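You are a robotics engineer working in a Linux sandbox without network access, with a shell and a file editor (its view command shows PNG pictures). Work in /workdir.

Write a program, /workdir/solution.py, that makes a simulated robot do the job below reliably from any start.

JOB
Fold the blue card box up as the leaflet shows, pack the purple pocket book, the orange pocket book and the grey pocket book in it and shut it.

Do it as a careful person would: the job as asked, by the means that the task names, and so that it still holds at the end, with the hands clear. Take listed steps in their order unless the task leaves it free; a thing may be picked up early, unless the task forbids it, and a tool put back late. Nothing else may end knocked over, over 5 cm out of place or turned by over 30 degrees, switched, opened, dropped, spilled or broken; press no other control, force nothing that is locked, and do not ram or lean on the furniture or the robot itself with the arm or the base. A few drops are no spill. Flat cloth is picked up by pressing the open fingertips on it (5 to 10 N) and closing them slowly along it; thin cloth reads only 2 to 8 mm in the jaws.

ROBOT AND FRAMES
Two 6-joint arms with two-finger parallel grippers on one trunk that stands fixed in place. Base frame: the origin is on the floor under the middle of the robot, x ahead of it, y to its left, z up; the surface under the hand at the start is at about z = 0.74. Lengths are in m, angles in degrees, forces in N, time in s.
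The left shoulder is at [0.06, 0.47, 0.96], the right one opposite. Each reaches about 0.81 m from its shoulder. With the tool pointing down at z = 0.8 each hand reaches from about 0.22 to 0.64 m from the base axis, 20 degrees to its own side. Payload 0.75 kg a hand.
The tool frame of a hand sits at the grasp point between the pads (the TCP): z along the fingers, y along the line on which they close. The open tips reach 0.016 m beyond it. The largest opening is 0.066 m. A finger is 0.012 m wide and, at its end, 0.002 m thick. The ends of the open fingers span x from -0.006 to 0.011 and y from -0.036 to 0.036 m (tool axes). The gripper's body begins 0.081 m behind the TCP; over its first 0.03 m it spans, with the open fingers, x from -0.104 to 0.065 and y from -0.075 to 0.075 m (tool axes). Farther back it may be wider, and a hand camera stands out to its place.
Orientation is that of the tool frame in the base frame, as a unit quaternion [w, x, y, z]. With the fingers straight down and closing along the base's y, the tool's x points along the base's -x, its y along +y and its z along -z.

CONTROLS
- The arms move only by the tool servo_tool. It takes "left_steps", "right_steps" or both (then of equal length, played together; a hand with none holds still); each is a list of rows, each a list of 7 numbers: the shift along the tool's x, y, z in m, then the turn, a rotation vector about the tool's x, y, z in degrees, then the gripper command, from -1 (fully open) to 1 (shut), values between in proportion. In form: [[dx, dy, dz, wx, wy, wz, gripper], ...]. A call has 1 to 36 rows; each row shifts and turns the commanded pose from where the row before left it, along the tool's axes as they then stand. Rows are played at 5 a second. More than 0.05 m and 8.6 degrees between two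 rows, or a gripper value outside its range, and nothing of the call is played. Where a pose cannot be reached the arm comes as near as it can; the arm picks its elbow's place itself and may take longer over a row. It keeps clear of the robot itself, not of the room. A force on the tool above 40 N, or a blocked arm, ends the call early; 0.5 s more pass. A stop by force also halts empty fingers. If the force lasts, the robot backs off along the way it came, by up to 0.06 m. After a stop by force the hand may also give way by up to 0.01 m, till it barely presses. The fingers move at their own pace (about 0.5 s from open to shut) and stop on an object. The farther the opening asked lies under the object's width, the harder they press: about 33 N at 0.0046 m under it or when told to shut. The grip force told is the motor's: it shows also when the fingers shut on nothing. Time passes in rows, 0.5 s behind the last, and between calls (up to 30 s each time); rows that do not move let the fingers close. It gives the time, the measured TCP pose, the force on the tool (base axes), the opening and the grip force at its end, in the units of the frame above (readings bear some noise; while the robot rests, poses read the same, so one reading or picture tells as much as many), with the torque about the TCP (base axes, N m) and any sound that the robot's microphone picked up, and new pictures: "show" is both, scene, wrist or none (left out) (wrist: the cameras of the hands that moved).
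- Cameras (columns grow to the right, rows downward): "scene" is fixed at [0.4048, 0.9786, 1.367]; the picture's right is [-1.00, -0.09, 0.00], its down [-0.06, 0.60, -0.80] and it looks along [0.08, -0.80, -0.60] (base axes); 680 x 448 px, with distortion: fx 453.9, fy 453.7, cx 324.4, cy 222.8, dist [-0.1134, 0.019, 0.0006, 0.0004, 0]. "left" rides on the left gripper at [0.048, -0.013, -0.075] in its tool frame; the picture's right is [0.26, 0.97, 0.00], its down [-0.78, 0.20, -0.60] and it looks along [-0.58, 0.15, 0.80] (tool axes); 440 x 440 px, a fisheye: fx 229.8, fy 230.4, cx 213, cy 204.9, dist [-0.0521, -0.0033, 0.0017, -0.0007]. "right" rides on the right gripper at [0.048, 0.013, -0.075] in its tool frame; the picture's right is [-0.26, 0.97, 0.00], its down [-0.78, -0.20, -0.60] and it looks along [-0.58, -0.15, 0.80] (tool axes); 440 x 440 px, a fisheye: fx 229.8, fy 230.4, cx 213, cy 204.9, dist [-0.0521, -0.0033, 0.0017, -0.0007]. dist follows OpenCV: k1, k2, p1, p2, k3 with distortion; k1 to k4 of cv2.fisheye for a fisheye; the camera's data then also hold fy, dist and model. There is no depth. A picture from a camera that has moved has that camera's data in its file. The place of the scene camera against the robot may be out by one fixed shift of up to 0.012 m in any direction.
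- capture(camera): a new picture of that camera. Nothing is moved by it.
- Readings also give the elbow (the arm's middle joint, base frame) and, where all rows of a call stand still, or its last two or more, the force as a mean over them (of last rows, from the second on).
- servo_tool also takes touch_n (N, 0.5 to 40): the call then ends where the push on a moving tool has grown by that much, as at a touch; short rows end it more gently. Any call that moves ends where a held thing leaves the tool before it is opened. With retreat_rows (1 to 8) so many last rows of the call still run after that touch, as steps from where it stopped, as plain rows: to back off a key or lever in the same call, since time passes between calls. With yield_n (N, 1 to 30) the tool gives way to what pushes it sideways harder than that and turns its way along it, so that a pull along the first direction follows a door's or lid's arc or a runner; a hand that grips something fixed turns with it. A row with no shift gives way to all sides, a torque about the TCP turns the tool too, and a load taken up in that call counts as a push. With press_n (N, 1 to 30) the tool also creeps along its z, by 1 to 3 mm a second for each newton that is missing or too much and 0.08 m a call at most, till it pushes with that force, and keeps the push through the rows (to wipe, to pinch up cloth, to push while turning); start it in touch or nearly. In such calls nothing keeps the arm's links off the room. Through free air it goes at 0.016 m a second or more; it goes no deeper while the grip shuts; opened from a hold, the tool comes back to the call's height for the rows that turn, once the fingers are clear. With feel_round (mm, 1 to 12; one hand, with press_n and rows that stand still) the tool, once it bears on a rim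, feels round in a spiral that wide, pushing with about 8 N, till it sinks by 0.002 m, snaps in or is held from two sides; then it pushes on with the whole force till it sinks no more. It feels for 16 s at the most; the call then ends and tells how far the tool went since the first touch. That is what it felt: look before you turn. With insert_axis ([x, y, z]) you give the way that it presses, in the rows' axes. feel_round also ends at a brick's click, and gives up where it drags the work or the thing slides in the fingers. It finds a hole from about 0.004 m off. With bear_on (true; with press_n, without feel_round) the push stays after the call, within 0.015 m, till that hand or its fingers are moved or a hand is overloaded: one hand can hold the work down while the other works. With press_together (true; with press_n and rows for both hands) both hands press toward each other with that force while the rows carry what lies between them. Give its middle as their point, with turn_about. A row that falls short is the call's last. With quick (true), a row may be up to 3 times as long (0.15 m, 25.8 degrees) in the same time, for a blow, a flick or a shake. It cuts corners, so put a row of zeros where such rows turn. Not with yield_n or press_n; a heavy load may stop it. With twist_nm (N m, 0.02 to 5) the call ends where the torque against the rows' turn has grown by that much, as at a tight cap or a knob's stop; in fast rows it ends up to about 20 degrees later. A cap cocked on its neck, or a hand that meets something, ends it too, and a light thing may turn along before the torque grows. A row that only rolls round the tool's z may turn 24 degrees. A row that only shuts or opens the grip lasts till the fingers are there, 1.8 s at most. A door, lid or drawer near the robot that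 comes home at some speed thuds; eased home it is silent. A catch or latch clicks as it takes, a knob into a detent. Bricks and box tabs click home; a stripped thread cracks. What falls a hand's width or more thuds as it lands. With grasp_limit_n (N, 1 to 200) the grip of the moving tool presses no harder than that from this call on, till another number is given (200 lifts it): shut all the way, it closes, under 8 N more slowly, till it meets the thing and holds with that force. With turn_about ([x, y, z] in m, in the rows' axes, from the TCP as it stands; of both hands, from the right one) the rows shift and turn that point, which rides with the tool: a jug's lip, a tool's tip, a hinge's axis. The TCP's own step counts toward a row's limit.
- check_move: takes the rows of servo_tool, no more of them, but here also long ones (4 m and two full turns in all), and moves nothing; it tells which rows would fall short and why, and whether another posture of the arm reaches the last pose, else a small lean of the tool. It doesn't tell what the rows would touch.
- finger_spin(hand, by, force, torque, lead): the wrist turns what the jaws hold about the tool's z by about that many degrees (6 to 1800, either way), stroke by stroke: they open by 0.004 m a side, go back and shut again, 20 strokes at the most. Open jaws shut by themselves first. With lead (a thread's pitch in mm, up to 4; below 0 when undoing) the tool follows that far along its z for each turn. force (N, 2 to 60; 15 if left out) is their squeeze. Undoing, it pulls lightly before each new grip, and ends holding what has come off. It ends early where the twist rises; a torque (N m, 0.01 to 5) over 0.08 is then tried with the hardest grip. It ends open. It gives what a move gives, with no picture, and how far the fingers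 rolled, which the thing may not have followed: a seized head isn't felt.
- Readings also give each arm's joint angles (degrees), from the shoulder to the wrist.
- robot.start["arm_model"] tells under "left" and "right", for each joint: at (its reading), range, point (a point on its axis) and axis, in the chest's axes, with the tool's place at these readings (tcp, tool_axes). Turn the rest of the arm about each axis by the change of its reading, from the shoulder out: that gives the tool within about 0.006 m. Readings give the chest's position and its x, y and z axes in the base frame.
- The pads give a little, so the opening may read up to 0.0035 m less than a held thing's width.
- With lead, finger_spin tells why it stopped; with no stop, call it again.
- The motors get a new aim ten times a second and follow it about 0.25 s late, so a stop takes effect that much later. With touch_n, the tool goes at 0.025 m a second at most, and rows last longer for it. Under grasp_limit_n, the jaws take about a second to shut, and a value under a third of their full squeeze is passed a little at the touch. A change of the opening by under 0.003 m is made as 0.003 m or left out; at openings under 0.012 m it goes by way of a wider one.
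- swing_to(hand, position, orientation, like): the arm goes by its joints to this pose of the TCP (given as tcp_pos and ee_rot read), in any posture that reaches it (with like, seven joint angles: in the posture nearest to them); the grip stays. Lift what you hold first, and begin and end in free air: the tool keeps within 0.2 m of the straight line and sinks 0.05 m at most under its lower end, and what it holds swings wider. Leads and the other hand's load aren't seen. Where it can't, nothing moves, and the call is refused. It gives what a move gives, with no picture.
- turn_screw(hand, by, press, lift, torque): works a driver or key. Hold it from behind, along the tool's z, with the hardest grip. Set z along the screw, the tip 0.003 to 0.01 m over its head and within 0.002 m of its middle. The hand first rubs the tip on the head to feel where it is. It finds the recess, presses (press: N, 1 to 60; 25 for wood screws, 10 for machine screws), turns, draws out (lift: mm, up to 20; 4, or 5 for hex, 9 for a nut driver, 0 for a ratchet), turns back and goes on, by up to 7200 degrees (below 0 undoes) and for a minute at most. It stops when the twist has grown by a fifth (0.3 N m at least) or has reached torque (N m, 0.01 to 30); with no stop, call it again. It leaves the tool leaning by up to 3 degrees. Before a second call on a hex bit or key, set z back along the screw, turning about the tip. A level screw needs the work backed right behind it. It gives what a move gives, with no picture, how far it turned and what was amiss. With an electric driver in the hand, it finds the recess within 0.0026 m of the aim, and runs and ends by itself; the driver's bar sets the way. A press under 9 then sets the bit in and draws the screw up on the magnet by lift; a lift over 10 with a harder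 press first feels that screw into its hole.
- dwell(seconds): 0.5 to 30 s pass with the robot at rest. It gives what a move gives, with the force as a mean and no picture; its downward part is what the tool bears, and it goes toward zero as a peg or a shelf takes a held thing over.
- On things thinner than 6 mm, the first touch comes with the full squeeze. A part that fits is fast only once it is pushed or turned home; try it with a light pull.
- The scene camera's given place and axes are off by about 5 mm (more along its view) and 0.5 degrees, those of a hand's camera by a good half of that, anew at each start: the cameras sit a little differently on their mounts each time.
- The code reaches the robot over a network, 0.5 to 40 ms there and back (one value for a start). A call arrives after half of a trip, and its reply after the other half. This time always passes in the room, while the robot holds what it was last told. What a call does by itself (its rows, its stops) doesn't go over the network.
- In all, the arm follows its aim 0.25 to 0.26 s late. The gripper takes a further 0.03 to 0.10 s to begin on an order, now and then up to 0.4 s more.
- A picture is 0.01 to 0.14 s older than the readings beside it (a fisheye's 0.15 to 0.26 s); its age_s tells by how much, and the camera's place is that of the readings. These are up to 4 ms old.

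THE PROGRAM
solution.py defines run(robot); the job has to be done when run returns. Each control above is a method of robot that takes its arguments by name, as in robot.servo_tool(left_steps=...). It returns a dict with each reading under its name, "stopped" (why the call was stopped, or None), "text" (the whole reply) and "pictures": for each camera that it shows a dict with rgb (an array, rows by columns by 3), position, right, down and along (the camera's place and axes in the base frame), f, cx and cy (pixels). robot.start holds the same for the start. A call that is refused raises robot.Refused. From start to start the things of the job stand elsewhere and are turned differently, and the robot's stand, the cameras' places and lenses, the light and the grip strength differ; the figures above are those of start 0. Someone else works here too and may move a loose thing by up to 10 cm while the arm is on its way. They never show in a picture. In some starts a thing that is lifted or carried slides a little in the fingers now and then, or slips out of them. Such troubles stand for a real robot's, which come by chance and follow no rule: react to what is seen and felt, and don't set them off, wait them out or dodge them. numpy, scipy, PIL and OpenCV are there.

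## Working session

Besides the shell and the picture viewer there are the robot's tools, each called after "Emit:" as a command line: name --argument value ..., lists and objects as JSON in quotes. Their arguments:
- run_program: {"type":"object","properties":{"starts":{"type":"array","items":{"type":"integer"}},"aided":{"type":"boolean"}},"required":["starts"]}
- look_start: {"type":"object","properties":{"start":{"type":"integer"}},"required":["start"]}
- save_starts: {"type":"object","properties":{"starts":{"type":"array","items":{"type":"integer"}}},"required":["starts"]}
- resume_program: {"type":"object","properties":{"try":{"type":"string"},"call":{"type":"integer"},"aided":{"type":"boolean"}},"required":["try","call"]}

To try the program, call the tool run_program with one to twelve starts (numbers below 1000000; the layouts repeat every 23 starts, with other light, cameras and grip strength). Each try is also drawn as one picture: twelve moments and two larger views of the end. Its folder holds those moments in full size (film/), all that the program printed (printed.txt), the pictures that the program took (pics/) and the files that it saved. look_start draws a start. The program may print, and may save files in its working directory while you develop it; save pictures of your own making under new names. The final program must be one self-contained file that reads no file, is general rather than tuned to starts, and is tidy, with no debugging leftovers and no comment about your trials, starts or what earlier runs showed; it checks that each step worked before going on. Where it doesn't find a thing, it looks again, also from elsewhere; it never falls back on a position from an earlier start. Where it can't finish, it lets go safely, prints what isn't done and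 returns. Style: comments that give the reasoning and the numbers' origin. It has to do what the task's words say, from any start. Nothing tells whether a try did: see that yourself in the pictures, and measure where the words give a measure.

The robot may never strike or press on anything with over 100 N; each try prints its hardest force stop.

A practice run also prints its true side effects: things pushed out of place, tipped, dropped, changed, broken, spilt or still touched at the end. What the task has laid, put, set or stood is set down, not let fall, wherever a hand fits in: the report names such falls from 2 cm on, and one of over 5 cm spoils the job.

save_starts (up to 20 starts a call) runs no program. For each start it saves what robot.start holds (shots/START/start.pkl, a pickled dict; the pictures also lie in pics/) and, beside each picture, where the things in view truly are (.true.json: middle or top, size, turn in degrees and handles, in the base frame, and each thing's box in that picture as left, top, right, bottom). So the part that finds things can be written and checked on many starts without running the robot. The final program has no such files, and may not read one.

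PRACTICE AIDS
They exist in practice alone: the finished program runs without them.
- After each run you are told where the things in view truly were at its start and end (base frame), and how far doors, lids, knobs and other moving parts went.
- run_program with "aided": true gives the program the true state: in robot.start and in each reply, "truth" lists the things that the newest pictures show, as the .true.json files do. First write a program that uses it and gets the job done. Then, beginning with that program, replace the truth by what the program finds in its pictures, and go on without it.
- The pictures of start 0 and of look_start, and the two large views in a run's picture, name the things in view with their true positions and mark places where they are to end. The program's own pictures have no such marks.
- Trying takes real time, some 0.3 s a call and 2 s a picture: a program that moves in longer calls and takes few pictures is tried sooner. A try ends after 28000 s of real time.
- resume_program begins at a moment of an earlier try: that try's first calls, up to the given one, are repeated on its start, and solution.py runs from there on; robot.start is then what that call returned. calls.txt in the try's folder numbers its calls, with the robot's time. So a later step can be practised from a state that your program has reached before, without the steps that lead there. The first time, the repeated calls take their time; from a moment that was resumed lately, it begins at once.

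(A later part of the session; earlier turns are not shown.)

```bash
cd /workdir && md5sum solution.py v/final_b.py && wc -l src/*.py && cat src/70_fold.py
```

```text
3f3501b1faa7e25ecc1b5d53ce747f8d  solution.py
3f3501b1faa7e25ecc1b5d53ce747f8d  v/final_b.py
   154 src/10_base.py
   345 src/20_arm.py
    66 src/30_cam.py
    83 src/35_box.py
   150 src/40_blank.py
    88 src/45_books.py
   190 src/50_survey.py
   249 src/60_bench.py
   290 src/65_move.py
   455 src/70_fold.py
   183 src/75_pack.py
    22 src/90_run.py
  2275 total
# --------------------------------------------------------------------------------------- folding

LIFTED = 21    # once the hand has rocked this far, a flat panel's edge no longer slips off the finger


def rest_angle(held):
    """Where a crease springs back to from the angle at which it was held for some seconds.

    This is a straight line through angles measured on this card."""
    return 0.664 * (held - 14)


def leaning_in(point, lean, back, headings):
    """Poses of the right hand, leaning in low over the box's right side, its jaws one above the other.

    The back of the lower finger lies on the point, `back` from its tip. With a heading over 0 the hand
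    comes more from behind."""
    contact = TIP - (0, 2 + 0.42 * back, back)
    return [tool_at(point, rot_z(heading) @ rot_y(lean) @ axes(-Z, -X), contact) for heading in headings]


class Stroke:
    """The geometry of one bend of a crease. One finger holds the card down before the crease;
    the other takes the panel's far edge and is rocked up over the first.

    The small lengths, of 1.3 to 2.5 mm, allow for half the card's thickness and for the fingertips' rounding."""

    def __init__(self, crease, edge, goal, farthest):
        out, _, height = apply(inverse(crease), edge)
        self.crease, self.out, self.height, self.flat = crease, out, max(height, 0), height < 6
        self.length, self.angle = np.hypot(out, self.height), atan2(self.height, out)
        # The holding finger stands as far from the crease as the jaws allow, which gives the most bend.
        stand = WIDE - out if self.flat else np.clip(WIDE - 5 - max(0, out) - 1.5 * sin(self.angle), 5, farthest)
        self.stand = stand
        # The hand is rocked to this tilt.
        top = 45 if self.angle < 42 else 35
        while self.bend(top) > goal and top > 10:
            top -= 1
        # There the jaws close further, until the edge would meet the holding finger.
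        goal = min(goal, top + 88 + asin((stand * cos(top) - 2.5 * sin(top) - 1.3) / self.length))
        if goal > top + 90:
            closed = (stand * sin(goal) + 1.5 + 2.3 * cos(goal)) / sin(goal - top)
        else:
            closed = self.span(top, goal)
        self.top, self.goal, self.closed = top, goal, max(closed, NARROW)
        # On the way up the jaws are told to close to this, so that they keep squeezing.
        self.pinch = max(self.span(top) - 12, self.closed, 30, stand * cos(top) + 12)

    def bend(self, tilt):
        """The crease's angle with the hand rocked to a tilt."""
        return tilt + asin((self.height + self.stand * sin(tilt)) / self.length)

    def span(self, tilt, bent=None):
        """The opening at which the jaws then touch the edge."""
        return self.stand * cos(tilt) + self.length * cos((bent or self.bend(tilt)) - tilt) - 2.5 * sin(tilt)

    def tool(self, way, tilt, opening, lift=0):
        """The hand's pose. The holding fingertip rolls back a little as the hand rocks."""
        spot = (-self.stand - 1.8 - 0.07 * max(tilt, 0), 0, 1.3 + lift)
        return self.crease @ tool_at(spot, rot_y(-tilt) @ axes(-Z, way * X), TIP - Y * way * (opening / 2 + 1.8))

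    def pinching(self, way, tilt):
        return self.tool(way, tilt, max(self.span(tilt), self.pinch)), self.pinch

    def beyond_edge(self, way, distance, lift=0):
        """The pose with the outer fingertip on the table beyond a flat panel's edge, the other clear of the card."""
        spot = (self.out + distance, 0, lift - CARD / 2)
        return self.crease @ tool_at(spot, rot_y(5) @ axes(-Z, way * X), TIP + Y * way * WIDE / 2)


class Folder(Mover):
    """The folds, all made with the left hand."""

    def meet_edge(self, stroke, way):
        """Feel for the table well beyond a flat panel's edge, then draw the fingertip in until it nudges the blank.

        Moves the stroke to where the edge then lies, and returns the height at which the table was felt."""
        # The finger comes down wide, since a folded panel may stand on that edge.
        self.approach(stroke.beyond_edge(way, 18, 6), WIDE)
        self.play([(stroke.beyond_edge(way, 7, 4), None)], speed=4)
        self.play([(stroke.beyond_edge(way, 7), None)], speed=1.5)
        self.play([(stroke.beyond_edge(way, 7), None)], -4 * Z)
        floor = self.fingertips(way)[2]
        # A fingertip that bears on the table sticks to it, and one that rises too far passes over the card.
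        lift = floor + 0.6
        for _ in range(3):
            self.play([(stroke.beyond_edge(way, 5, lift + 0.4), None)], speed=1)
            self.play([(stroke.beyond_edge(way, -5, lift), None)], -3 * stroke.crease[:3, 0], speed=2)
            over = self.fingertips(way)[2] - floor
            say("over %.1f" % over)
            if over < CARD:
                break
            lift -= over - 0.6
        felt = apply(inverse(stroke.crease), self.fingertips(way))[0]
        stroke.crease = stroke.crease @ pose(p=(felt - stroke.out) * X)
        self.rep("met %.1f" % floor, stroke.crease)
        return floor

    def lift_edge(self, stroke, way, count):
        """Pinch a flat panel's edge and lift it off the table. Returns whether it is still held."""
        arm, outward, floor = self.left, stroke.crease[:3, 0], self.meet_edge(stroke, way)
        # The hand rocks until the outer fingertip just leaves the table; then the other bears all the load.
        # That is a matter of tenths of a millimetre, so each new try takes it a little differently.
        for low in np.arange(-2.9, 0, 0.3):
            self.play([(stroke.tool(way, low, WIDE), None)], -15 * Z, turn_speed=1.2)
            if self.fingertips(way)[2] > floor + (-0.1, -0.3, 0.1, -0.5)[count % 4]:
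                break
        # The jaws are told to close by so little that a holding finger which slips does not get to the crease.
        self.play([(stroke.tool(way, low, WIDE), 56)], -15 * Z - 2 * outward, rest=5, grasp_limit_n=5)
        stroke.stand, stroke.crease = arm.gap() - stroke.out, stroke.crease @ pose(p=(arm.gap() - WIDE) * X)
        # Only friction lifts the edge. Rather than squeeze harder, the hand drags at the blank as
        # hard as the table lets it; and it goes slowly, so that the crease has time to give.
        self.play([(stroke.tool(way, 0, stroke.span(0)), None)], -25 * Z - 3 * outward, turn_speed=1.2)
        self.play([(pose(p=-0.2 * min(tilt, 14) * outward) @ stroke.tool(way, tilt, stroke.span(tilt)), None)
                   for tilt in (0, 0, 2, 4, 6, *np.linspace(8, LIFTED, 27))], -25 * Z - 6.5 * outward, grasp_limit_n=9)
        self.rep("%s %.1f o=%.1f O=%.1f" % (stroke.name, low, stroke.stand + stroke.out, stroke.span(LIFTED)), stroke.crease)
        # Empty jaws would have closed to the 56 mm that they were told.
        return arm.gap() >= 57.5

    def take_edge(self, stroke, way):
        """Stand the holding finger on the card, and gently pinch the edge of a panel that is already raised."""
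        self.approach(stroke.tool(way, 0, WIDE, 4), WIDE)
        self.play([(stroke.tool(way, 0, WIDE), None)], speed=1.5)
        self.play([(stroke.tool(way, 0, WIDE), None)], -11 * Z)
        self.play([stroke.pinching(way, 0)], -11 * Z, rest=6, grasp_limit_n=5)
        self.play([stroke.pinching(way, 0)], -21 * Z)

    def rock(self, stroke, way, squeeze):
        """Rock the pinched edge over and hold it there while the crease sets.

        Returns the angle reached, or 0 after a slip."""
        press, reached = -21 * Z - 3 * stroke.crease[:3, 0], stroke.bend(stroke.top)
        tilts = np.linspace(LIFTED if stroke.flat else 0, stroke.top, 16 if stroke.angle < 42 else 8)
        self.play([stroke.pinching(way, tilt) for tilt in tilts], press, grasp_limit_n=squeeze)
        self.rep("%s top %d d=%.0f O=%.1f" % (stroke.name, stroke.top, stroke.stand, stroke.span(stroke.top)), stroke.crease)
        if self.left.gap() >= stroke.pinch + 2:
            self.wait(3)
            return reached
        # Card that was low still keeps the jaws apart at the top, unless the finger has slipped off its edge.
        if stroke.height <= 15:
            return 0
        if stroke.pinch > stroke.closed + 3:
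            openings = np.arange(stroke.closed, stroke.pinch - 3, 4)[::-1]
            stops = [(stroke.tool(way, stroke.top, opening), opening) for opening in openings]
            self.play(stops, press, rest=1, grasp_limit_n=15)
            self.rep("closed g=%.0f end=%.1f" % (stroke.goal, stroke.closed), stroke.crease)
        self.wait(6)
        return stroke.goal

    def release(self, stroke, way, tilt):
        """Let the panel spring back gently, with the holding finger still on the card, and rise."""
        gap = self.left.gap()
        openings = np.arange(WIDE, max(12, gap + 3), -6)[::-1]
        stops = [(stroke.tool(way, tilt, min(WIDE, opening + 6)), opening) for opening in openings]
        self.play([(stroke.tool(way, tilt, min(WIDE, gap + 4)), None), *stops], -12 * Z)
        self.play([(stroke.tool(way, less, WIDE), WIDE) for less in np.linspace(tilt, 0, 8)], -6 * Z, turn_speed=7)
        self.play([(stroke.tool(way, 0, WIDE, lift), None) for lift in (6, 70)], speed=20)

    def bend(self, name, goal, rim, farthest, count):
        """Bend a crease towards an angle in one stroke, by the far edge of the panel `rim`.

        The holding finger stays within `farthest` of the crease. Returns the angle reached, or 0 after a slip."""
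        self.keep_off()
        arm, crease = self.use(self.left), self.box.crease(name)
        if name in SIDES:
            # A side that lies far from the shoulder is worked on near its closer end.
            away = apply(inverse(self.box.place @ crease), arm.shoulder)[1]
            crease = crease @ pose(p=np.sign(away) * np.clip(abs(away) - 430, 0, 40) * Y)
        # From above, a panel that is raised by less than 16 degrees cannot be told from a flat one.
        if self.box.angles[name] < 16:
            self.box.angles[name] = 0
        stroke = Stroke(crease, self.box.edge(rim), goal, farthest)
        stroke.name = name

        def poses(way):
            rocked = [stroke.tool(way, tilt, WIDE) for tilt in np.linspace(0, stroke.top, 4)]
            feeling = [stroke.beyond_edge(way, 18)] if stroke.flat else []
            return [stroke.tool(way, 0, WIDE, 80), *feeling, *rocked, stroke.tool(way, stroke.top, 20)]

        way = self.reach(poses, pressed=apply(crease, [(0, 0, 0), (-stroke.stand, 0, 0)]))
        if not stroke.flat:
            self.take_edge(stroke, way)
        elif not self.lift_edge(stroke, way, count):
            self.release(stroke, way, LIFTED)
            return 0
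        # Squeezed hard, a panel with a second crease in it would buckle at that one.
        reached = self.rock(stroke, way, 6 if not stroke.flat else 9 if rim == name else 7)
        self.release(stroke, way, stroke.top)
        return reached

    def fold(self, name, goal, least, rim=None, farthest=46):
        """Bend a crease stroke by stroke, over to `goal`, until it stays at `least` or beyond."""
        for count in range(24):
            if self.box.angles[name] >= least:
                return
            reached = self.attempt(self.bend, name, goal, rim or name, farthest, count)
            if reached:
                self.box.angles[name] = max(self.box.angles[name], rest_angle(reached))
            loose = {name: np.arange(0, self.box.angles[name] + 13 if reached else 121, 3)}
            if name.endswith("side") and reached and reached > 150:
                # Bent right over, a side presses its ears on the walls, which bends them back.
                self.box.angles.update({ear: -32 for ear in PANELS if PANELS[ear][0] == name})
            # A low panel's angle shows best from straight above, a steep one's from over the box's middle.
            self.see(loose, apply(self.box.crease(name), X * (20 if self.box.angles[name] < 45 else -75)))
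            if reached == goal:
                goal += np.clip(least + 2 - self.box.angles[name], 3, 8)
        if self.box.angles[name] < least - 4:
            raise Failed("the %s does not stay folded" % name)

    def fold_sides(self):
        """The nearer side comes first: once it stands, the blank can be turned by it."""
        shoulder = apply(inverse(self.box.place), self.left.shoulder)
        for side in sorted(SIDES, key=lambda side: np.linalg.norm(self.box.edge(side) - shoulder)):
            # By rest_angle it takes 150 degrees to stay square; the rest makes up for the arm's give.
            self.fold(side, 163, 89)
            self.mark(side)

    def turn_ear(self, name, goal):
        """Take an ear by its faces and swing it in."""
        arm, (side, outward, crease, _) = self.use(self.left), PANELS[name]
        upward, start = PANELS[side][1], self.box.angles[name]

        def tool(way, angle, lift=0, ease=0, upright=90):
            # Meanwhile the side leans out, so that the ear's tip clears the card and the slots in it.
            box = self.box.folded({side: upright - 6 * ease, name: angle})
            spot = upward * (137 + lift) + outward * (crease + depth(name) - 17) + Z * CARD / 2
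            T = box.frame(name) @ tool_at(spot, axes(-upward, way * Z))
            # The hand leans so as to press the side's far end on the table, against the box's turning along.
            pitch = np.cross(outward, Z) * (5 if "back" in name else 3) * ease
            return about(upward * 106.5 + outward * 64, rot(pitch)) @ T

        def swing(way, count):
            return [tool(way, start + (goal - start) * u, 0, u ** 0.5) for u in np.linspace(0, 1, count)]

        way = self.reach(lambda w: [tool(w, start, 60), *swing(w, 7)])
        self.approach(tool(way, start, 22), 30)
        self.play([(tool(way, start), None)], speed=8)
        self.play([(tool(way, start), 0)], rest=2, grasp_limit_n=200)
        self.rep(name + " grip")
        if arm.holds_card():
            self.play([(T, None) for T in swing(way, 26)[1:]])
            self.rep("turned")
            self.wait(5)
            self.box.angles[name] = rest_angle(goal)
            back = [tool(way, goal + (rest_angle(goal) - goal) * u, 0, 1 - u) for u in np.linspace(0, 1, 9)[1:]]
            self.play([(T, None) for T in back], turn_speed=8.4)
            self.rep("back")
            # The side stays where it is left, so it is tipped in until the ear sits on the base and slips in the jaws.
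            self.play([(tool(way, rest_angle(goal), upright=97), None)], turn_speed=2, rest=5)
            self.rep("in")
        self.let_go(arm)

    def fold_ear(self, name):
        """Turn an ear in until it is seen to stay about square, which by rest_angle takes 151 degrees."""
        side, outward = PANELS[name][:2]
        for _ in range(5):
            loose = {side: np.arange(70, 101, 2), name: np.arange(-45, 100, 3)}
            camera = self.see(loose, outward * 70 + PANELS[side][1] * 50)
            if self.box.angles[name] > 10:
                angle = find_cut_edge(camera, self.box, name, np.arange(10, 120))
                say(name, angle)
                self.box.angles[name] = angle or 45
                if self.box.angles[name] > 80:
                    return
            self.attempt(self.turn_ear, name, 151)
        raise Failed("the %s does not stay folded" % name)

    def fold_ears(self):
        for corner in ("right front", "right back", "left back", "left front"):
            self.fold_ear(corner + " ear")

    def raise_front(self):
        """Get the front wall to stay half up, with its top bent over."""
        for count in range(16):
            if self.box.angles["front wall"] > 44:
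                return
            if self.box.angles["front wall"] < 16:
                # Only with its top out of the way do the jaws span the wall.
                self.fold("wall top", 143, 81, "inner wall", 36)
            reached = self.attempt(self.bend, "front wall", 95, "front wall", 5, count)
            if reached:
                self.box.angles["front wall"] = rest_angle(reached)
            # A steeper wall with its top less bent has much the same outline, so only likely angles are tried.
            likely = np.arange(0, rest_angle(reached or 95) + 6, 3)
            self.see({"front wall": likely, "wall top": np.arange(0, 121, 3)}, (0, -20, 0))
        raise Failed("the front wall does not stay up")

    def hold(self, left, holds):
        """Hold the box still for a move of the left hand, and return the best way round for that.

        The right hand presses down on a wall in one of the poses `holds`."""
        options = [(way, hold) for way in (1, -1) for hold in holds
                   if all(hands_apart(T, hold) > 18 for T in left(way))]
        way, hold = self.reach(lambda option: left(option[0]), options,
                               lambda option: [option[1], up(60) @ option[1]], [apply(holds[0], TIP) * (1, 1, 0)])
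        arm = self.use(self.right)
        self.approach(up(9) @ hold, 0, arm)
        self.play([(hold, 0)], arm=arm, speed=3)
        # It also bears inwards, where the ears prop the wall.
        for share in (0.3, 0.6, 0.8, 1, 1.2):
            self.play([(pose(p=-1.5 * share * X) @ hold, 0)], -20 * share * Z, arm=arm)
            if self.link.reply["right_contact_force"][2] > 18:
                break
        self.rep("hold", arm=arm)
        return way

    def roll(self):
        """Push the front wall upright with one finger, wrap its top over the ears with the other, and pinch it flat.

        The wall is 48 mm high; upright, its outer face is at y = -65.5 and the inner wall's crease at y = -57.2."""
        arm, start = self.left, self.box.angles["front wall"]
        # The wall pushes back with about 5 N, which would turn the box if it were far from the holding hand.
        x = 35

        def tool(way, outer, lean, opening):
            return tool_at((x, *outer), rot_x(lean) @ axes(-Z, way * Y), TIP - Y * way * opening / 2), opening

        def pushing(way, wall, off=0):
            return tool(way, (-65.5 - 48 * cos(wall) - off, 48 * sin(wall) - 9), 0, WIDE)

        def wrapping(way, bend):
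            far = np.interp(bend, (110, 150), (39, 47))
            inner = vec(-57.2 + far * sin(bend) - 1.5 * cos(bend), 49 + far * cos(bend) + 1.5 * sin(bend))
            outer = vec(-65, min(39, inner[1]))
            return tool(way, outer, atan2(*(inner - outer)[::-1]), np.linalg.norm(inner - outer))

        def poses(way):
            first = pushing(way, start, 7)[0]
            return [up(80) @ first, first, wrapping(way, 53)[0], wrapping(way, 170)[0]]

        way = self.hold(poses, leaning_in((106.5, 25, 49.6), 56, 14, (-25, -8, 10, 30, 50)))
        self.approach(up(55) @ pushing(way, start, 7)[0], WIDE)
        self.play([pushing(way, start, 7)], speed=10)
        for share, walls in enumerate(np.linspace(start, 90, 9).reshape(3, 3), 1):
            self.play([pushing(way, wall) for wall in walls], 1.5 * share * Y, speed=4, grasp_limit_n=200)
        self.rep("push")
        if self.fingertips()[2] > 42.5:
            raise Stopped("the finger rode up on the front wall")
        press = 4.5 * Y - 2 * Z
        self.play([tool(way, (-65.5, 39), 42, WIDE)], press, turn_speed=3)
        self.rep("lean")
        # The jaws are quicker than the arm, so they follow it a row later.
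        self.play([(tool(way, (-65.5, 39), 42, opening)[0], min(WIDE, opening + 3.5))
                   for opening in np.linspace(WIDE, 50, 6)], press)
        self.rep("over")
        if self.link.reply["left_grasp_force"] > 8:
            raise Stopped("the finger caught on the inner wall's edge")
        for share, bends in enumerate(np.linspace(53, 152, 24).reshape(4, 6)):
            self.play([wrapping(way, bend) for bend in bends], press - 3 * share * Z, speed=5)
            self.rep("wrap")
        for _ in range(7):
            # At this opening the inner fingertip passes the inner wall's edge and comes down on the base.
            self.play([tool(way, (-65.5, 4.5), -3, 31.5)], press - 7 * Z, rest=1)
            rolled = self.pinch(way, x)
            if rolled:
                break
        if rolled:
            self.box.angles.update({name: 90 for name in PANELS if name.endswith(("side", "front ear", "front wall"))})
            self.box.angles.update({"wall top": 72, "inner wall": 106})
        self.let_go(arm)
        return rolled

    def pinch(self, way, x):
        """Pinch the inner wall against the outer one. Returns whether they now lie together.

        The tabs scrape over the base with about all the force that the jaws have. Rocking the hand
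        makes the inner finger lift them a little."""
        def tool(height, lean, opening):
            return tool_at((x, -65.5, height), rot_x(lean) @ axes(-Z, way * Y), TIP - Y * way * opening / 2)

        # The double wall reads 8.4 mm with the tabs over their slots, and 9.3 mm with them on the slots' edges.
        for n in range(6):
            gap = self.left.gap()
            T = tool(5.5, 2 * n - 3, gap - 5) if gap > 15 else tool(6 + n, 0, 9)
            self.play([(T, 0)], rest=3, grasp_limit_n=200)
            self.rep("shut")
            if self.left.gap() < 8.7:
                break
        together = 6 < self.left.gap() < 11.5
        # Its creases drive the inner wall down into the slots, once the jaws ease enough to let it slide.
        for squeeze in (200, 20, 14, 10, 7) if together else ():
            clicks = self.link.clicks
            self.play([(tool(5, 0, 8.3), 0)], -2 * Z, rest=6, grasp_limit_n=squeeze)
            self.rep("ease")
            if self.link.clicks > clicks:
                break
        return together

    def seat_tabs(self):
        """Pinch the double wall once more, over each tab."""
        arm = self.use(self.left)

        def tool(way, x, height):
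            return tool_at((x, WALL_MIDDLE, height), axes(-Z, way * Y))

        way = self.reach(lambda w: [tool(w, x, height) for x in (-40, 40) for height in (90, 5)])
        for x in (-40, 40):
            self.approach(tool(way, x, 62), 30)
            self.play([(tool(way, x, 5), None), (tool(way, x, 5), 14)], speed=8, rest=2)
            self.pinch(way, x)
            self.let_go(arm)

    def press_ridge(self):
        """Press the wall's top flat. Returns how high it then stands."""
        arm = self.use(self.left)

        def tool(way, height):
            return tool_at((0, WALL_MIDDLE + 3, height), axes(-Z, way * X))

        way = self.reach(lambda w: [tool(w, 100), tool(w, 50)], pressed=[(0, -64, 0)])
        self.approach(tool(way, 59), WIDE)
        self.play([(tool(way, 52), None)], speed=2)
        for force in (8, 16, 23):
            self.play([(tool(way, 51), None)], -force * Z, rest=2)
        self.rep("ridge")
        self.wait(2)
        height = apply(arm.pose(), TIP)[2] - TABLE
        self.play([(tool(way, lift), None) for lift in (57, 100)])
        return height

    def lock_front(self):
        """Roll the front wall over the ears, until its two tabs have clicked into their slots."""
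        for attempt in range(4):
            clicks = self.link.clicks
            if self.box.angles["front wall"] < 80:
                self.raise_front()
                self.mark("front")
                # A roll that fails leaves the sides leaning out, and then the wall would lever the ears inwards.
                for side in SIDES if attempt else ():
                    with suppress(Failed):
                        self.attempt(self.slide, [self.box.place] * 2, 0, [side])
                self.attempt(self.roll)
                self.see({"front wall": np.arange(0, 91, 2)}, (0, 0, 0))
                self.mark("rolled")
            if self.box.angles["front wall"] > 80:
                if self.link.clicks < clicks + 2:
                    self.attempt(self.seat_tabs)
                height = self.attempt(self.press_ridge)
                self.box.angles.update({"wall top": 90, "inner wall": 90})
                self.see({"front wall": np.arange(30, 91, 2)}, (0, 0, 0))
                # With its tabs in the slots the wall is 51 mm high, and 2.5 mm more if they stand on the base.
                if self.box.angles["front wall"] > 80 and height and (height < 52 or self.link.clicks >= 2):
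                    self.box.angles["front wall"], self.locked = 90, True
                    return
        raise Failed("the front wall does not lock")

    def fold_lid_edges(self):
        """The wings must stay just beyond square to pass inside the side walls.

        The flap is only started here, and bent further as it is tucked in."""
        for wing in ("left lid wing", "right lid wing"):
            self.fold(wing, 156, 88)
        self.fold("lid flap", 100, 52)
```

```bash
cd /workdir && cat src/65_move.py
```

```text
# ------------------------------------------------------------------ moving the books and the box

PIVOT = 75 * Y       # about this point the half-folded box turns in the least room
# Books are carried just over the 23 mm blocks on the table, and so cannot fall far if they slip.
# At that height they go round the box's side and in between its back ears.
CARRY_HEIGHT = 34
WAY_IN = np.array([(165, 120, 0), (0, 120, 0), (0, 4, 0)])


def low_points(poses):
    """The box's middle, and the points of a hand in some poses that are low enough to meet things on the table."""
    points = np.vstack([np.zeros(3)] + [apply(T, HAND_POINTS) for T in poses])
    return points[points[:, 2] < 30]


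class Mover(Bench):
    """Carrying the books, and sliding the box to where the arms can work on it."""

    def way_in(self, book, goal):
        """The places that a book passes on its way into the box."""
        x, y, _ = apply(inverse(self.box.place), book[:3, 3])
        passed = 0 if x > 110 and y < 120 else 1 if y > 110 else 2
        return [pose(goal[:3, :3], point) for point in apply(self.box.place, WAY_IN[passed:])]

    def plan_carry(self, arm, book, goal, boxed):
        """The least tilted hold across a book that serves all the way: (hold, places to pass), or None.

        A book may be laid either way round. Only a nearly upright hand fits between the box's walls."""
        def room(hold, way):
            places = [blend(book, way[0], u) for u in (0, 1 / 3, 2 / 3)] + way
            return min(arm.ease([way[-1] @ hold]), arm.ease(up(CARRY_HEIGHT) @ T @ hold for T in places))

        ways = [[*(self.way_in(book, end) if boxed else ()), end] for end in (goal, goal @ pose(rot_z(180)))]
        tilts, sides = (range(-20, 21, 5), (-4, 0, 4)) if boxed else (range(-45, 46, 5), range(-12, 13, 3))
        for tilt, side in sorted(product(tilts, sides), key=lambda lean: abs(lean[0]) + 4 * abs(lean[1])):
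            # Leaning sideways lowers one of the open fingertips, which has to stay off the table.
            height = max(6, 1.5 + WIDE / 2 * sin(abs(side)))
            holds = [tool_at(height * Z, rot_y(side) @ rot_x(tilt) @ axes(-Z, way * X)) for way in (1, -1)]
            holds = [hold for hold in holds if apply(hold, BODY)[:, 2].min() > 20 and arm.ease([book @ hold]) > 3]
            plans = list(product(holds, ways))
            rooms = [room(*plan) for plan in plans]
            if max(rooms, default=0) > 3:
                return plans[np.argmax(rooms)]
        return None

    def bare_spots(self, book, places, near):
        """Where a book could lie on the table with the box at any of `places`, the nearest to `near` first."""
        things = [apply(other, BOOK_CORNERS) for other in self.books.values() if other is not book]
        things += [apply(place, np.vstack(self.box.corners())) for place in places]
        room = self.table.room(self.table.free, things)
        spots = [on_table(*spot) for spot in product(range(260, 540, 20), range(-300, 241, 20), range(0, 180, 30))]
        spots.sort(key=lambda spot: np.linalg.norm(spot[:2, 3] - near))
        # The outline takes in the open fingers.
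        outline = np.array([(x, y, 0) for x in (-36, 0, 36) for y in (-41, -14, 14, 41)])
        return (spot for spot in spots if room(apply(spot, outline)) > 18)

    def leaves_room(self, place):
        """Whether the box at a place leaves a bare spot at which one arm can pass a book to the other."""
        things = [apply(book, BOOK_CORNERS) for book in self.books.values()]
        room = self.table.room(self.table.free, things + [apply(place, np.vstack(self.box.corners()))])
        # A book's corners lie 49 mm from its middle. The left hand has to stand upright there; the right one may lean.
        return any(room(spot[None]) > 66 for spot in filled(np.mgrid[280:500:10, -100:200:10])
                   if np.hypot(*spot - self.left.shoulder[:2]) < 600
                   and np.hypot(*spot - self.right.shoulder[:2]) < 670)

    def plan_leg(self, book, goal, boxed):
        """The arm, hold and way of a book's next move: to its goal, or else to where the other arm takes over."""
        arms = (self.left, self.right)
        for arm in arms:
            plan = self.plan_carry(arm, book, goal, boxed)
            if plan:
                return (arm, *plan)
        first = [arm for arm in arms if self.plan_carry(arm, book, book, False)]
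        second = [arm for arm in arms if self.plan_carry(arm, goal, goal, boxed)]
        for spot in self.bare_spots(book, [self.box.place], (380, 40)) if first else ():
            if any(self.plan_carry(arm, pose(p=12 * arm.sign * Y) @ spot, goal, boxed) for arm in second):
                for arm in first:
                    plan = self.plan_carry(arm, book, spot, False)
                    if plan:
                        return (arm, *plan)
        raise Failed("a book lies out of reach")

    def carry(self, arm, book, hold, way):
        """Carry a book past some places and set it down at the last. Returns where it now lies."""
        goal = way[-1]
        arm.go(up(20) @ book @ hold, self.headroom(), WIDE)
        arm.move(up(20) @ book @ hold, WIDE, speed=20, within=1.5)
        arm.follow([(book @ hold, None)], speed=6)
        arm.follow([(book @ hold, 0)], rest=5, grasp_limit_n=20)
        # Only if the box stands between the book and the first of these places is it lifted over the walls.
        rim = apply(self.box.place, self.box.rim())
        near = cdist(rim[:, :2], np.linspace(book[:2, 3], way[0][:2, 3], 30)).min(1) < (55 if len(way) != 2 else 0)
        height = max(CARRY_HEIGHT + 6, rim[near, 2].max(initial=0) - TABLE + 18)
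        start, first = arm.raised(book @ hold, height), arm.raised(way[0] @ hold, height)
        say("carry", arm.name, "gap", round(arm.gap(), 1), "h", round(height), len(way), "tilt", np.round(np.degrees(np.arcsin(hold[:2, 2]))))
        onward = [(arm.raised(T @ hold, CARRY_HEIGHT + 6), None) for T in way for _ in range(2)]
        for move in (lambda: arm.follow([(start, None)], speed=10),
                     lambda: arm.follow([(first, None)], speed=18, turn_speed=5.5),
                     lambda: arm.follow(onward, speed=12),
                     lambda: arm.move(up(8) @ goal @ hold, speed=10, within=1.5),
                     lambda: arm.follow([(up(-1) @ goal @ hold, None)], speed=3)):
            # The pads give, so a held book reads about a millimetre less than its width.
            if not 49 < arm.gap() < 57:
                raise Stopped("the book is not in the jaws")
            move()
        # The jaws open only just, since the fingers' backs may be wedged against the books beside it.
        with suppress(Stopped):
            arm.follow([(goal @ hold, arm.gap() + 3.5)], rest=2)
        arm.rise(self.headroom())
        return goal

    def bring(self, colour, goal, boxed):
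        """Get a book from wherever it lies to a place in the box or on the table."""
        arm, slipped = self.nearer_arm(self.whereabouts(colour)[1, 3] + 60), False
        for count in range(12):
            book = self.inspect(arm, colour, self.whereabouts(colour))
            if book is None:
                self.find_books([colour])
                arm = self.nearer_arm(self.whereabouts(colour)[1, 3])
                continue
            self.note(colour, book)
            book = self.whereabouts(colour)
            miss = np.abs(apply(inverse(goal) @ book, BOOK_CORNERS)).max(0) - BOOK / 2
            # A book that has merely dropped into its place is taken up again and set down.
            if (miss[:2] < (vec(6, 8) + max(0, count - 5) if boxed else 15)).all() and not (slipped and count < 9):
                return
            seen_by, (arm, hold, way) = arm, self.plan_leg(book, goal, boxed)
            # An arm takes a book only where its own camera has just seen it.
            if arm is not seen_by:
                continue
            slipped = self.attempt(self.carry, arm, book, hold, way) is None
            under_hand = on_table(*apply(arm.here(), TIP)[:2], yaw_of(arm.here() @ inverse(hold)))
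            self.note(colour, under_hand if slipped else way[-1])
        raise Failed("the %s book does not get to its place" % colour)

    def reach(self, left, options=(1, -1), right=lambda option: [], pressed=(), suits=lambda place: True):
        """Make sure that the arms can do a move, if need be by sliding the box on the table.

        `left(option)` and `right(option)` list the hands' poses in the box frame; the usual options
        are the two ways round of the jaws. `pressed` lists points that the table has to bear, and `suits`
        is a further test of the box's place. Returns the best option."""
        moves = [(option, left(option), right(option)) for option in options]
        moves = [(*move, low_points(move[1] + move[2])) for move in moves]
        bare = self.table.room(self.table.free | self.table.air)

        def room(place, move):
            # The right hand works at the box's right side, which has to face that arm, or the arms would cross.
            if move[2] and place[1, 0] > -0.6:
                return -100
            helper = self.right.ease(place @ up(-depth) @ T for T in move[2] for depth in (0, 15))
            if helper < 0 or bare(apply(place, move[3])) < 3:
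                return min(helper, -1)
            return min(helper, self.left.ease(place @ T for T in move[1]))

        def merit(move):
            # Of the options that are easy enough, the one with the least swing of the joints wins.
            ease = room(self.box.place, move)
            if ease < 8:
                return ease
            return min(ease, 25) + 10 - np.abs(self.left.joints(self.box.place @ move[1][0]) - self.left.aim).max() / 36

        def best_route(books, slack):
            # A few steps more are worth it for a place that leaves the arms more room.
            best, most, longest = None, 4, np.inf
            for route in self.routes(self.margins(books, slack)):
                if len(route) > longest or most > 12:
                    break
                ease = max(room(route[-1], move) for move in moves) if self.borne(route[-1], pressed) > 8 else 0
                if ease > most and suits(route[-1]):
                    best, most, longest = route, ease, min(longest, len(route) + 3)
            return best

        for _ in range(10):
            move = max(moves, key=merit)
            if merit(move) > 2.5 and self.borne(self.box.place, pressed) > 0 and suits(self.box.place):
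                hand = apply(self.box.place, move[3])
                offsets = [np.abs(apply(inverse(book), hand)) for book in self.books.values()]
                if all((offset > BOOK / 2 + (4, 4, 22)).any(1).all() for offset in offsets):
                    return move[0]
                self.make_way([self.box.place], [hand])
                continue
            # If there is no other way, books are moved, and then the box may brush what it should keep clear of.
            for slack, books in ((slack, books) for slack in (0, 20) for books in (self.books, {})):
                route = best_route(books, slack)
                if route:
                    break
            else:
                break
            if books is self.books:
                self.attempt(self.slide, route, slack)
            else:
                self.make_way(route, [apply(place, np.vstack(self.box.corners())) for place in route])
            self.see()
        raise Failed("the box cannot be brought within reach")

    def keep_off(self):
        """Each stroke drags the box by a centimetre or so. If it has crept up to something, slide it back."""
        margins = self.margins(self.books, 0)
        if margins(self.box.place)[0] < -22:
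            route = next((route for route in islice(self.routes(margins), 150) if margins(route[-1])[0] > 0), None)
            if route:
                with suppress(Failed):
                    self.attempt(self.slide, route)
                self.see()

    def make_way(self, route, shapes):
        """Lay the book that reaches farthest into some shapes aside, clear of the box's route."""
        colour = max(self.books, key=lambda colour: max(inside(hull(shape), [p]) for shape in shapes
                                                        for p in apply(self.books[colour], BOOK_CORNERS)))
        spot = next(self.bare_spots(self.books[colour], route, (330, -90)), None)
        if spot is None:
            raise Failed("there is no room on the table")
        self.bring(colour, spot, False)

    def borne(self, place, points):
        """How far some points of the box lie inside the part of the table that surely bears them."""
        return inside(self.table.firm, apply(place, points)) if len(points) else np.inf

    def margins(self, books, slack):
        """A function that tells how far the box at a place is clear of other things, of the robot's
        stand and of tipping off the table."""
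        rim, table = self.box.rim(), self.table
        lying = [apply(book, BOOK_CORNERS) for book in books.values()]
        rooms = table.room(table.free | table.air), table.room(np.ones_like(table.free), lying)

        def margins_at(place):
            points = apply(place, rim)
            # The box's weight centres about 30 mm behind the middle of its base.
            return vec(*(room(points) - 12 + slack for room in rooms),
                       points[:, 0].min() - STAND_FRONT + 10, self.borne(place, [30 * Y]) - 55)
        return margins_at

    def routes(self, margins):
        """All ways along which the box can be slid and turned in small steps, the shortest first."""
        start, first = self.box.place, margins(self.box.place)
        queue, seen = deque([((0, 0, 0), [start], first)]), {(0, 0, 0)}
        # Pressed on, the flat blank slides but does not turn; that takes a wall to hold it by.
        steps = np.eye(3, dtype=int)[:3 if any(self.box.angles[side] > 70 for side in SIDES) else 2]
        while queue:
            (x, y, turn), route, before = queue.popleft()
            yield route
            for cell in [(x + a, y + b, (turn + c) % 48) for a, b, c in (*steps, *-steps)]:
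                if cell not in seen:
                    seen.add(cell)
                    place = pose(p=15 * vec(*cell[:2], 0)) @ start @ about(PIVOT, rot_z(7.5 * cell[2]))
                    after = margins(place)
                    # Where the box already lies too close to something, it must hardly get closer.
                    if (after >= np.where(before < 0, first - 3.5, 0)).all():
                        queue.append((cell, route + [place], after))

    def slide(self, route, slack=0, sides=SIDES):
        """Slide the box as far along a route as one sweep takes it: by a standing wall, or else by its base."""
        if self.box.lid_angle() > 120:
            raise Failed("the box is out of reach, and its lid covers the walls")
        arm, start, margins = self.use(self.left), self.box.place, self.margins(self.books, slack)
        # A loose side stays where it is left, so it is held leaning a little inwards.
        walls = [pose(rot_z(90), WALL_MIDDLE * Y)] * self.locked
        walls += [self.box.crease(side) @ pose(rot_y(0 if self.locked else -5))
                  for side in sides if self.box.angles[side] > 70]
        holds = [wall @ tool_at(22 * Z, rot_x(tilt) @ axes(-Z, way * X))
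                 for tilt in (0, -25, 25) for wall in walls for way in (1, -1)]
        gripped = bool(holds)
        holds = holds or [tool_at((0, y, CARD - 0.2), rot_z(spin) @ DOWN) for y in (45, 80) for spin in (0, 180)]
        pivot = pose(p=PIVOT)
        sweeps = [[blend(start @ pivot, goal @ pivot, u) @ inverse(pivot) for u in np.linspace(0, 1, 13)]
                  for goal in route[:0:-1] if apart(start, goal)[1] < 130]
        # A sweep over more than one step cuts the route's corners, so it is checked anew.
        least = np.minimum(margins(start), 0) - 4
        clear = (sweep for sweep in sweeps if sweep is sweeps[-1] or all((margins(T) > least).all() for T in sweep))
        plans = ((sweep, hold) for sweep in clear for hold in holds
                 if arm.ease(place @ hold for place in (up(70) @ start, *sweep, up(70) @ sweep[-1])) > 0)
        sweep, hold = next(plans, (None, None))
        if sweep is None:
            raise Failed("the box is out of reach")
        say("slide", sweep[-1][:2, 3], round(yaw_of(sweep[-1])))
        stops, end = [(place @ hold, None) for place in sweep], sweep[-1] @ hold
        if gripped:
            self.approach(up(38) @ hold, 30)
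            self.play([(hold, None)], speed=10)
            self.play([(hold, 0)], rest=2, grasp_limit_n=200)
            arm.follow(stops, speed=10, turn_speed=3)
            arm.follow([(end, 24)], rest=1)
        else:
            self.approach(up(4) @ hold, WIDE)
            self.play([(hold, None)], speed=2)
            # The pads grip the card twice as well as the table does, which resists with about 4 N.
            drag = 4 * unit((end - start @ hold)[:3, 3] + 1e-6)
            arm.follow(stops, push=drag - 10 * Z, speed=8, turn_speed=3)
        arm.follow([(end, None), (up(70) @ end, None)])
        self.box.place = sweep[-1]
```

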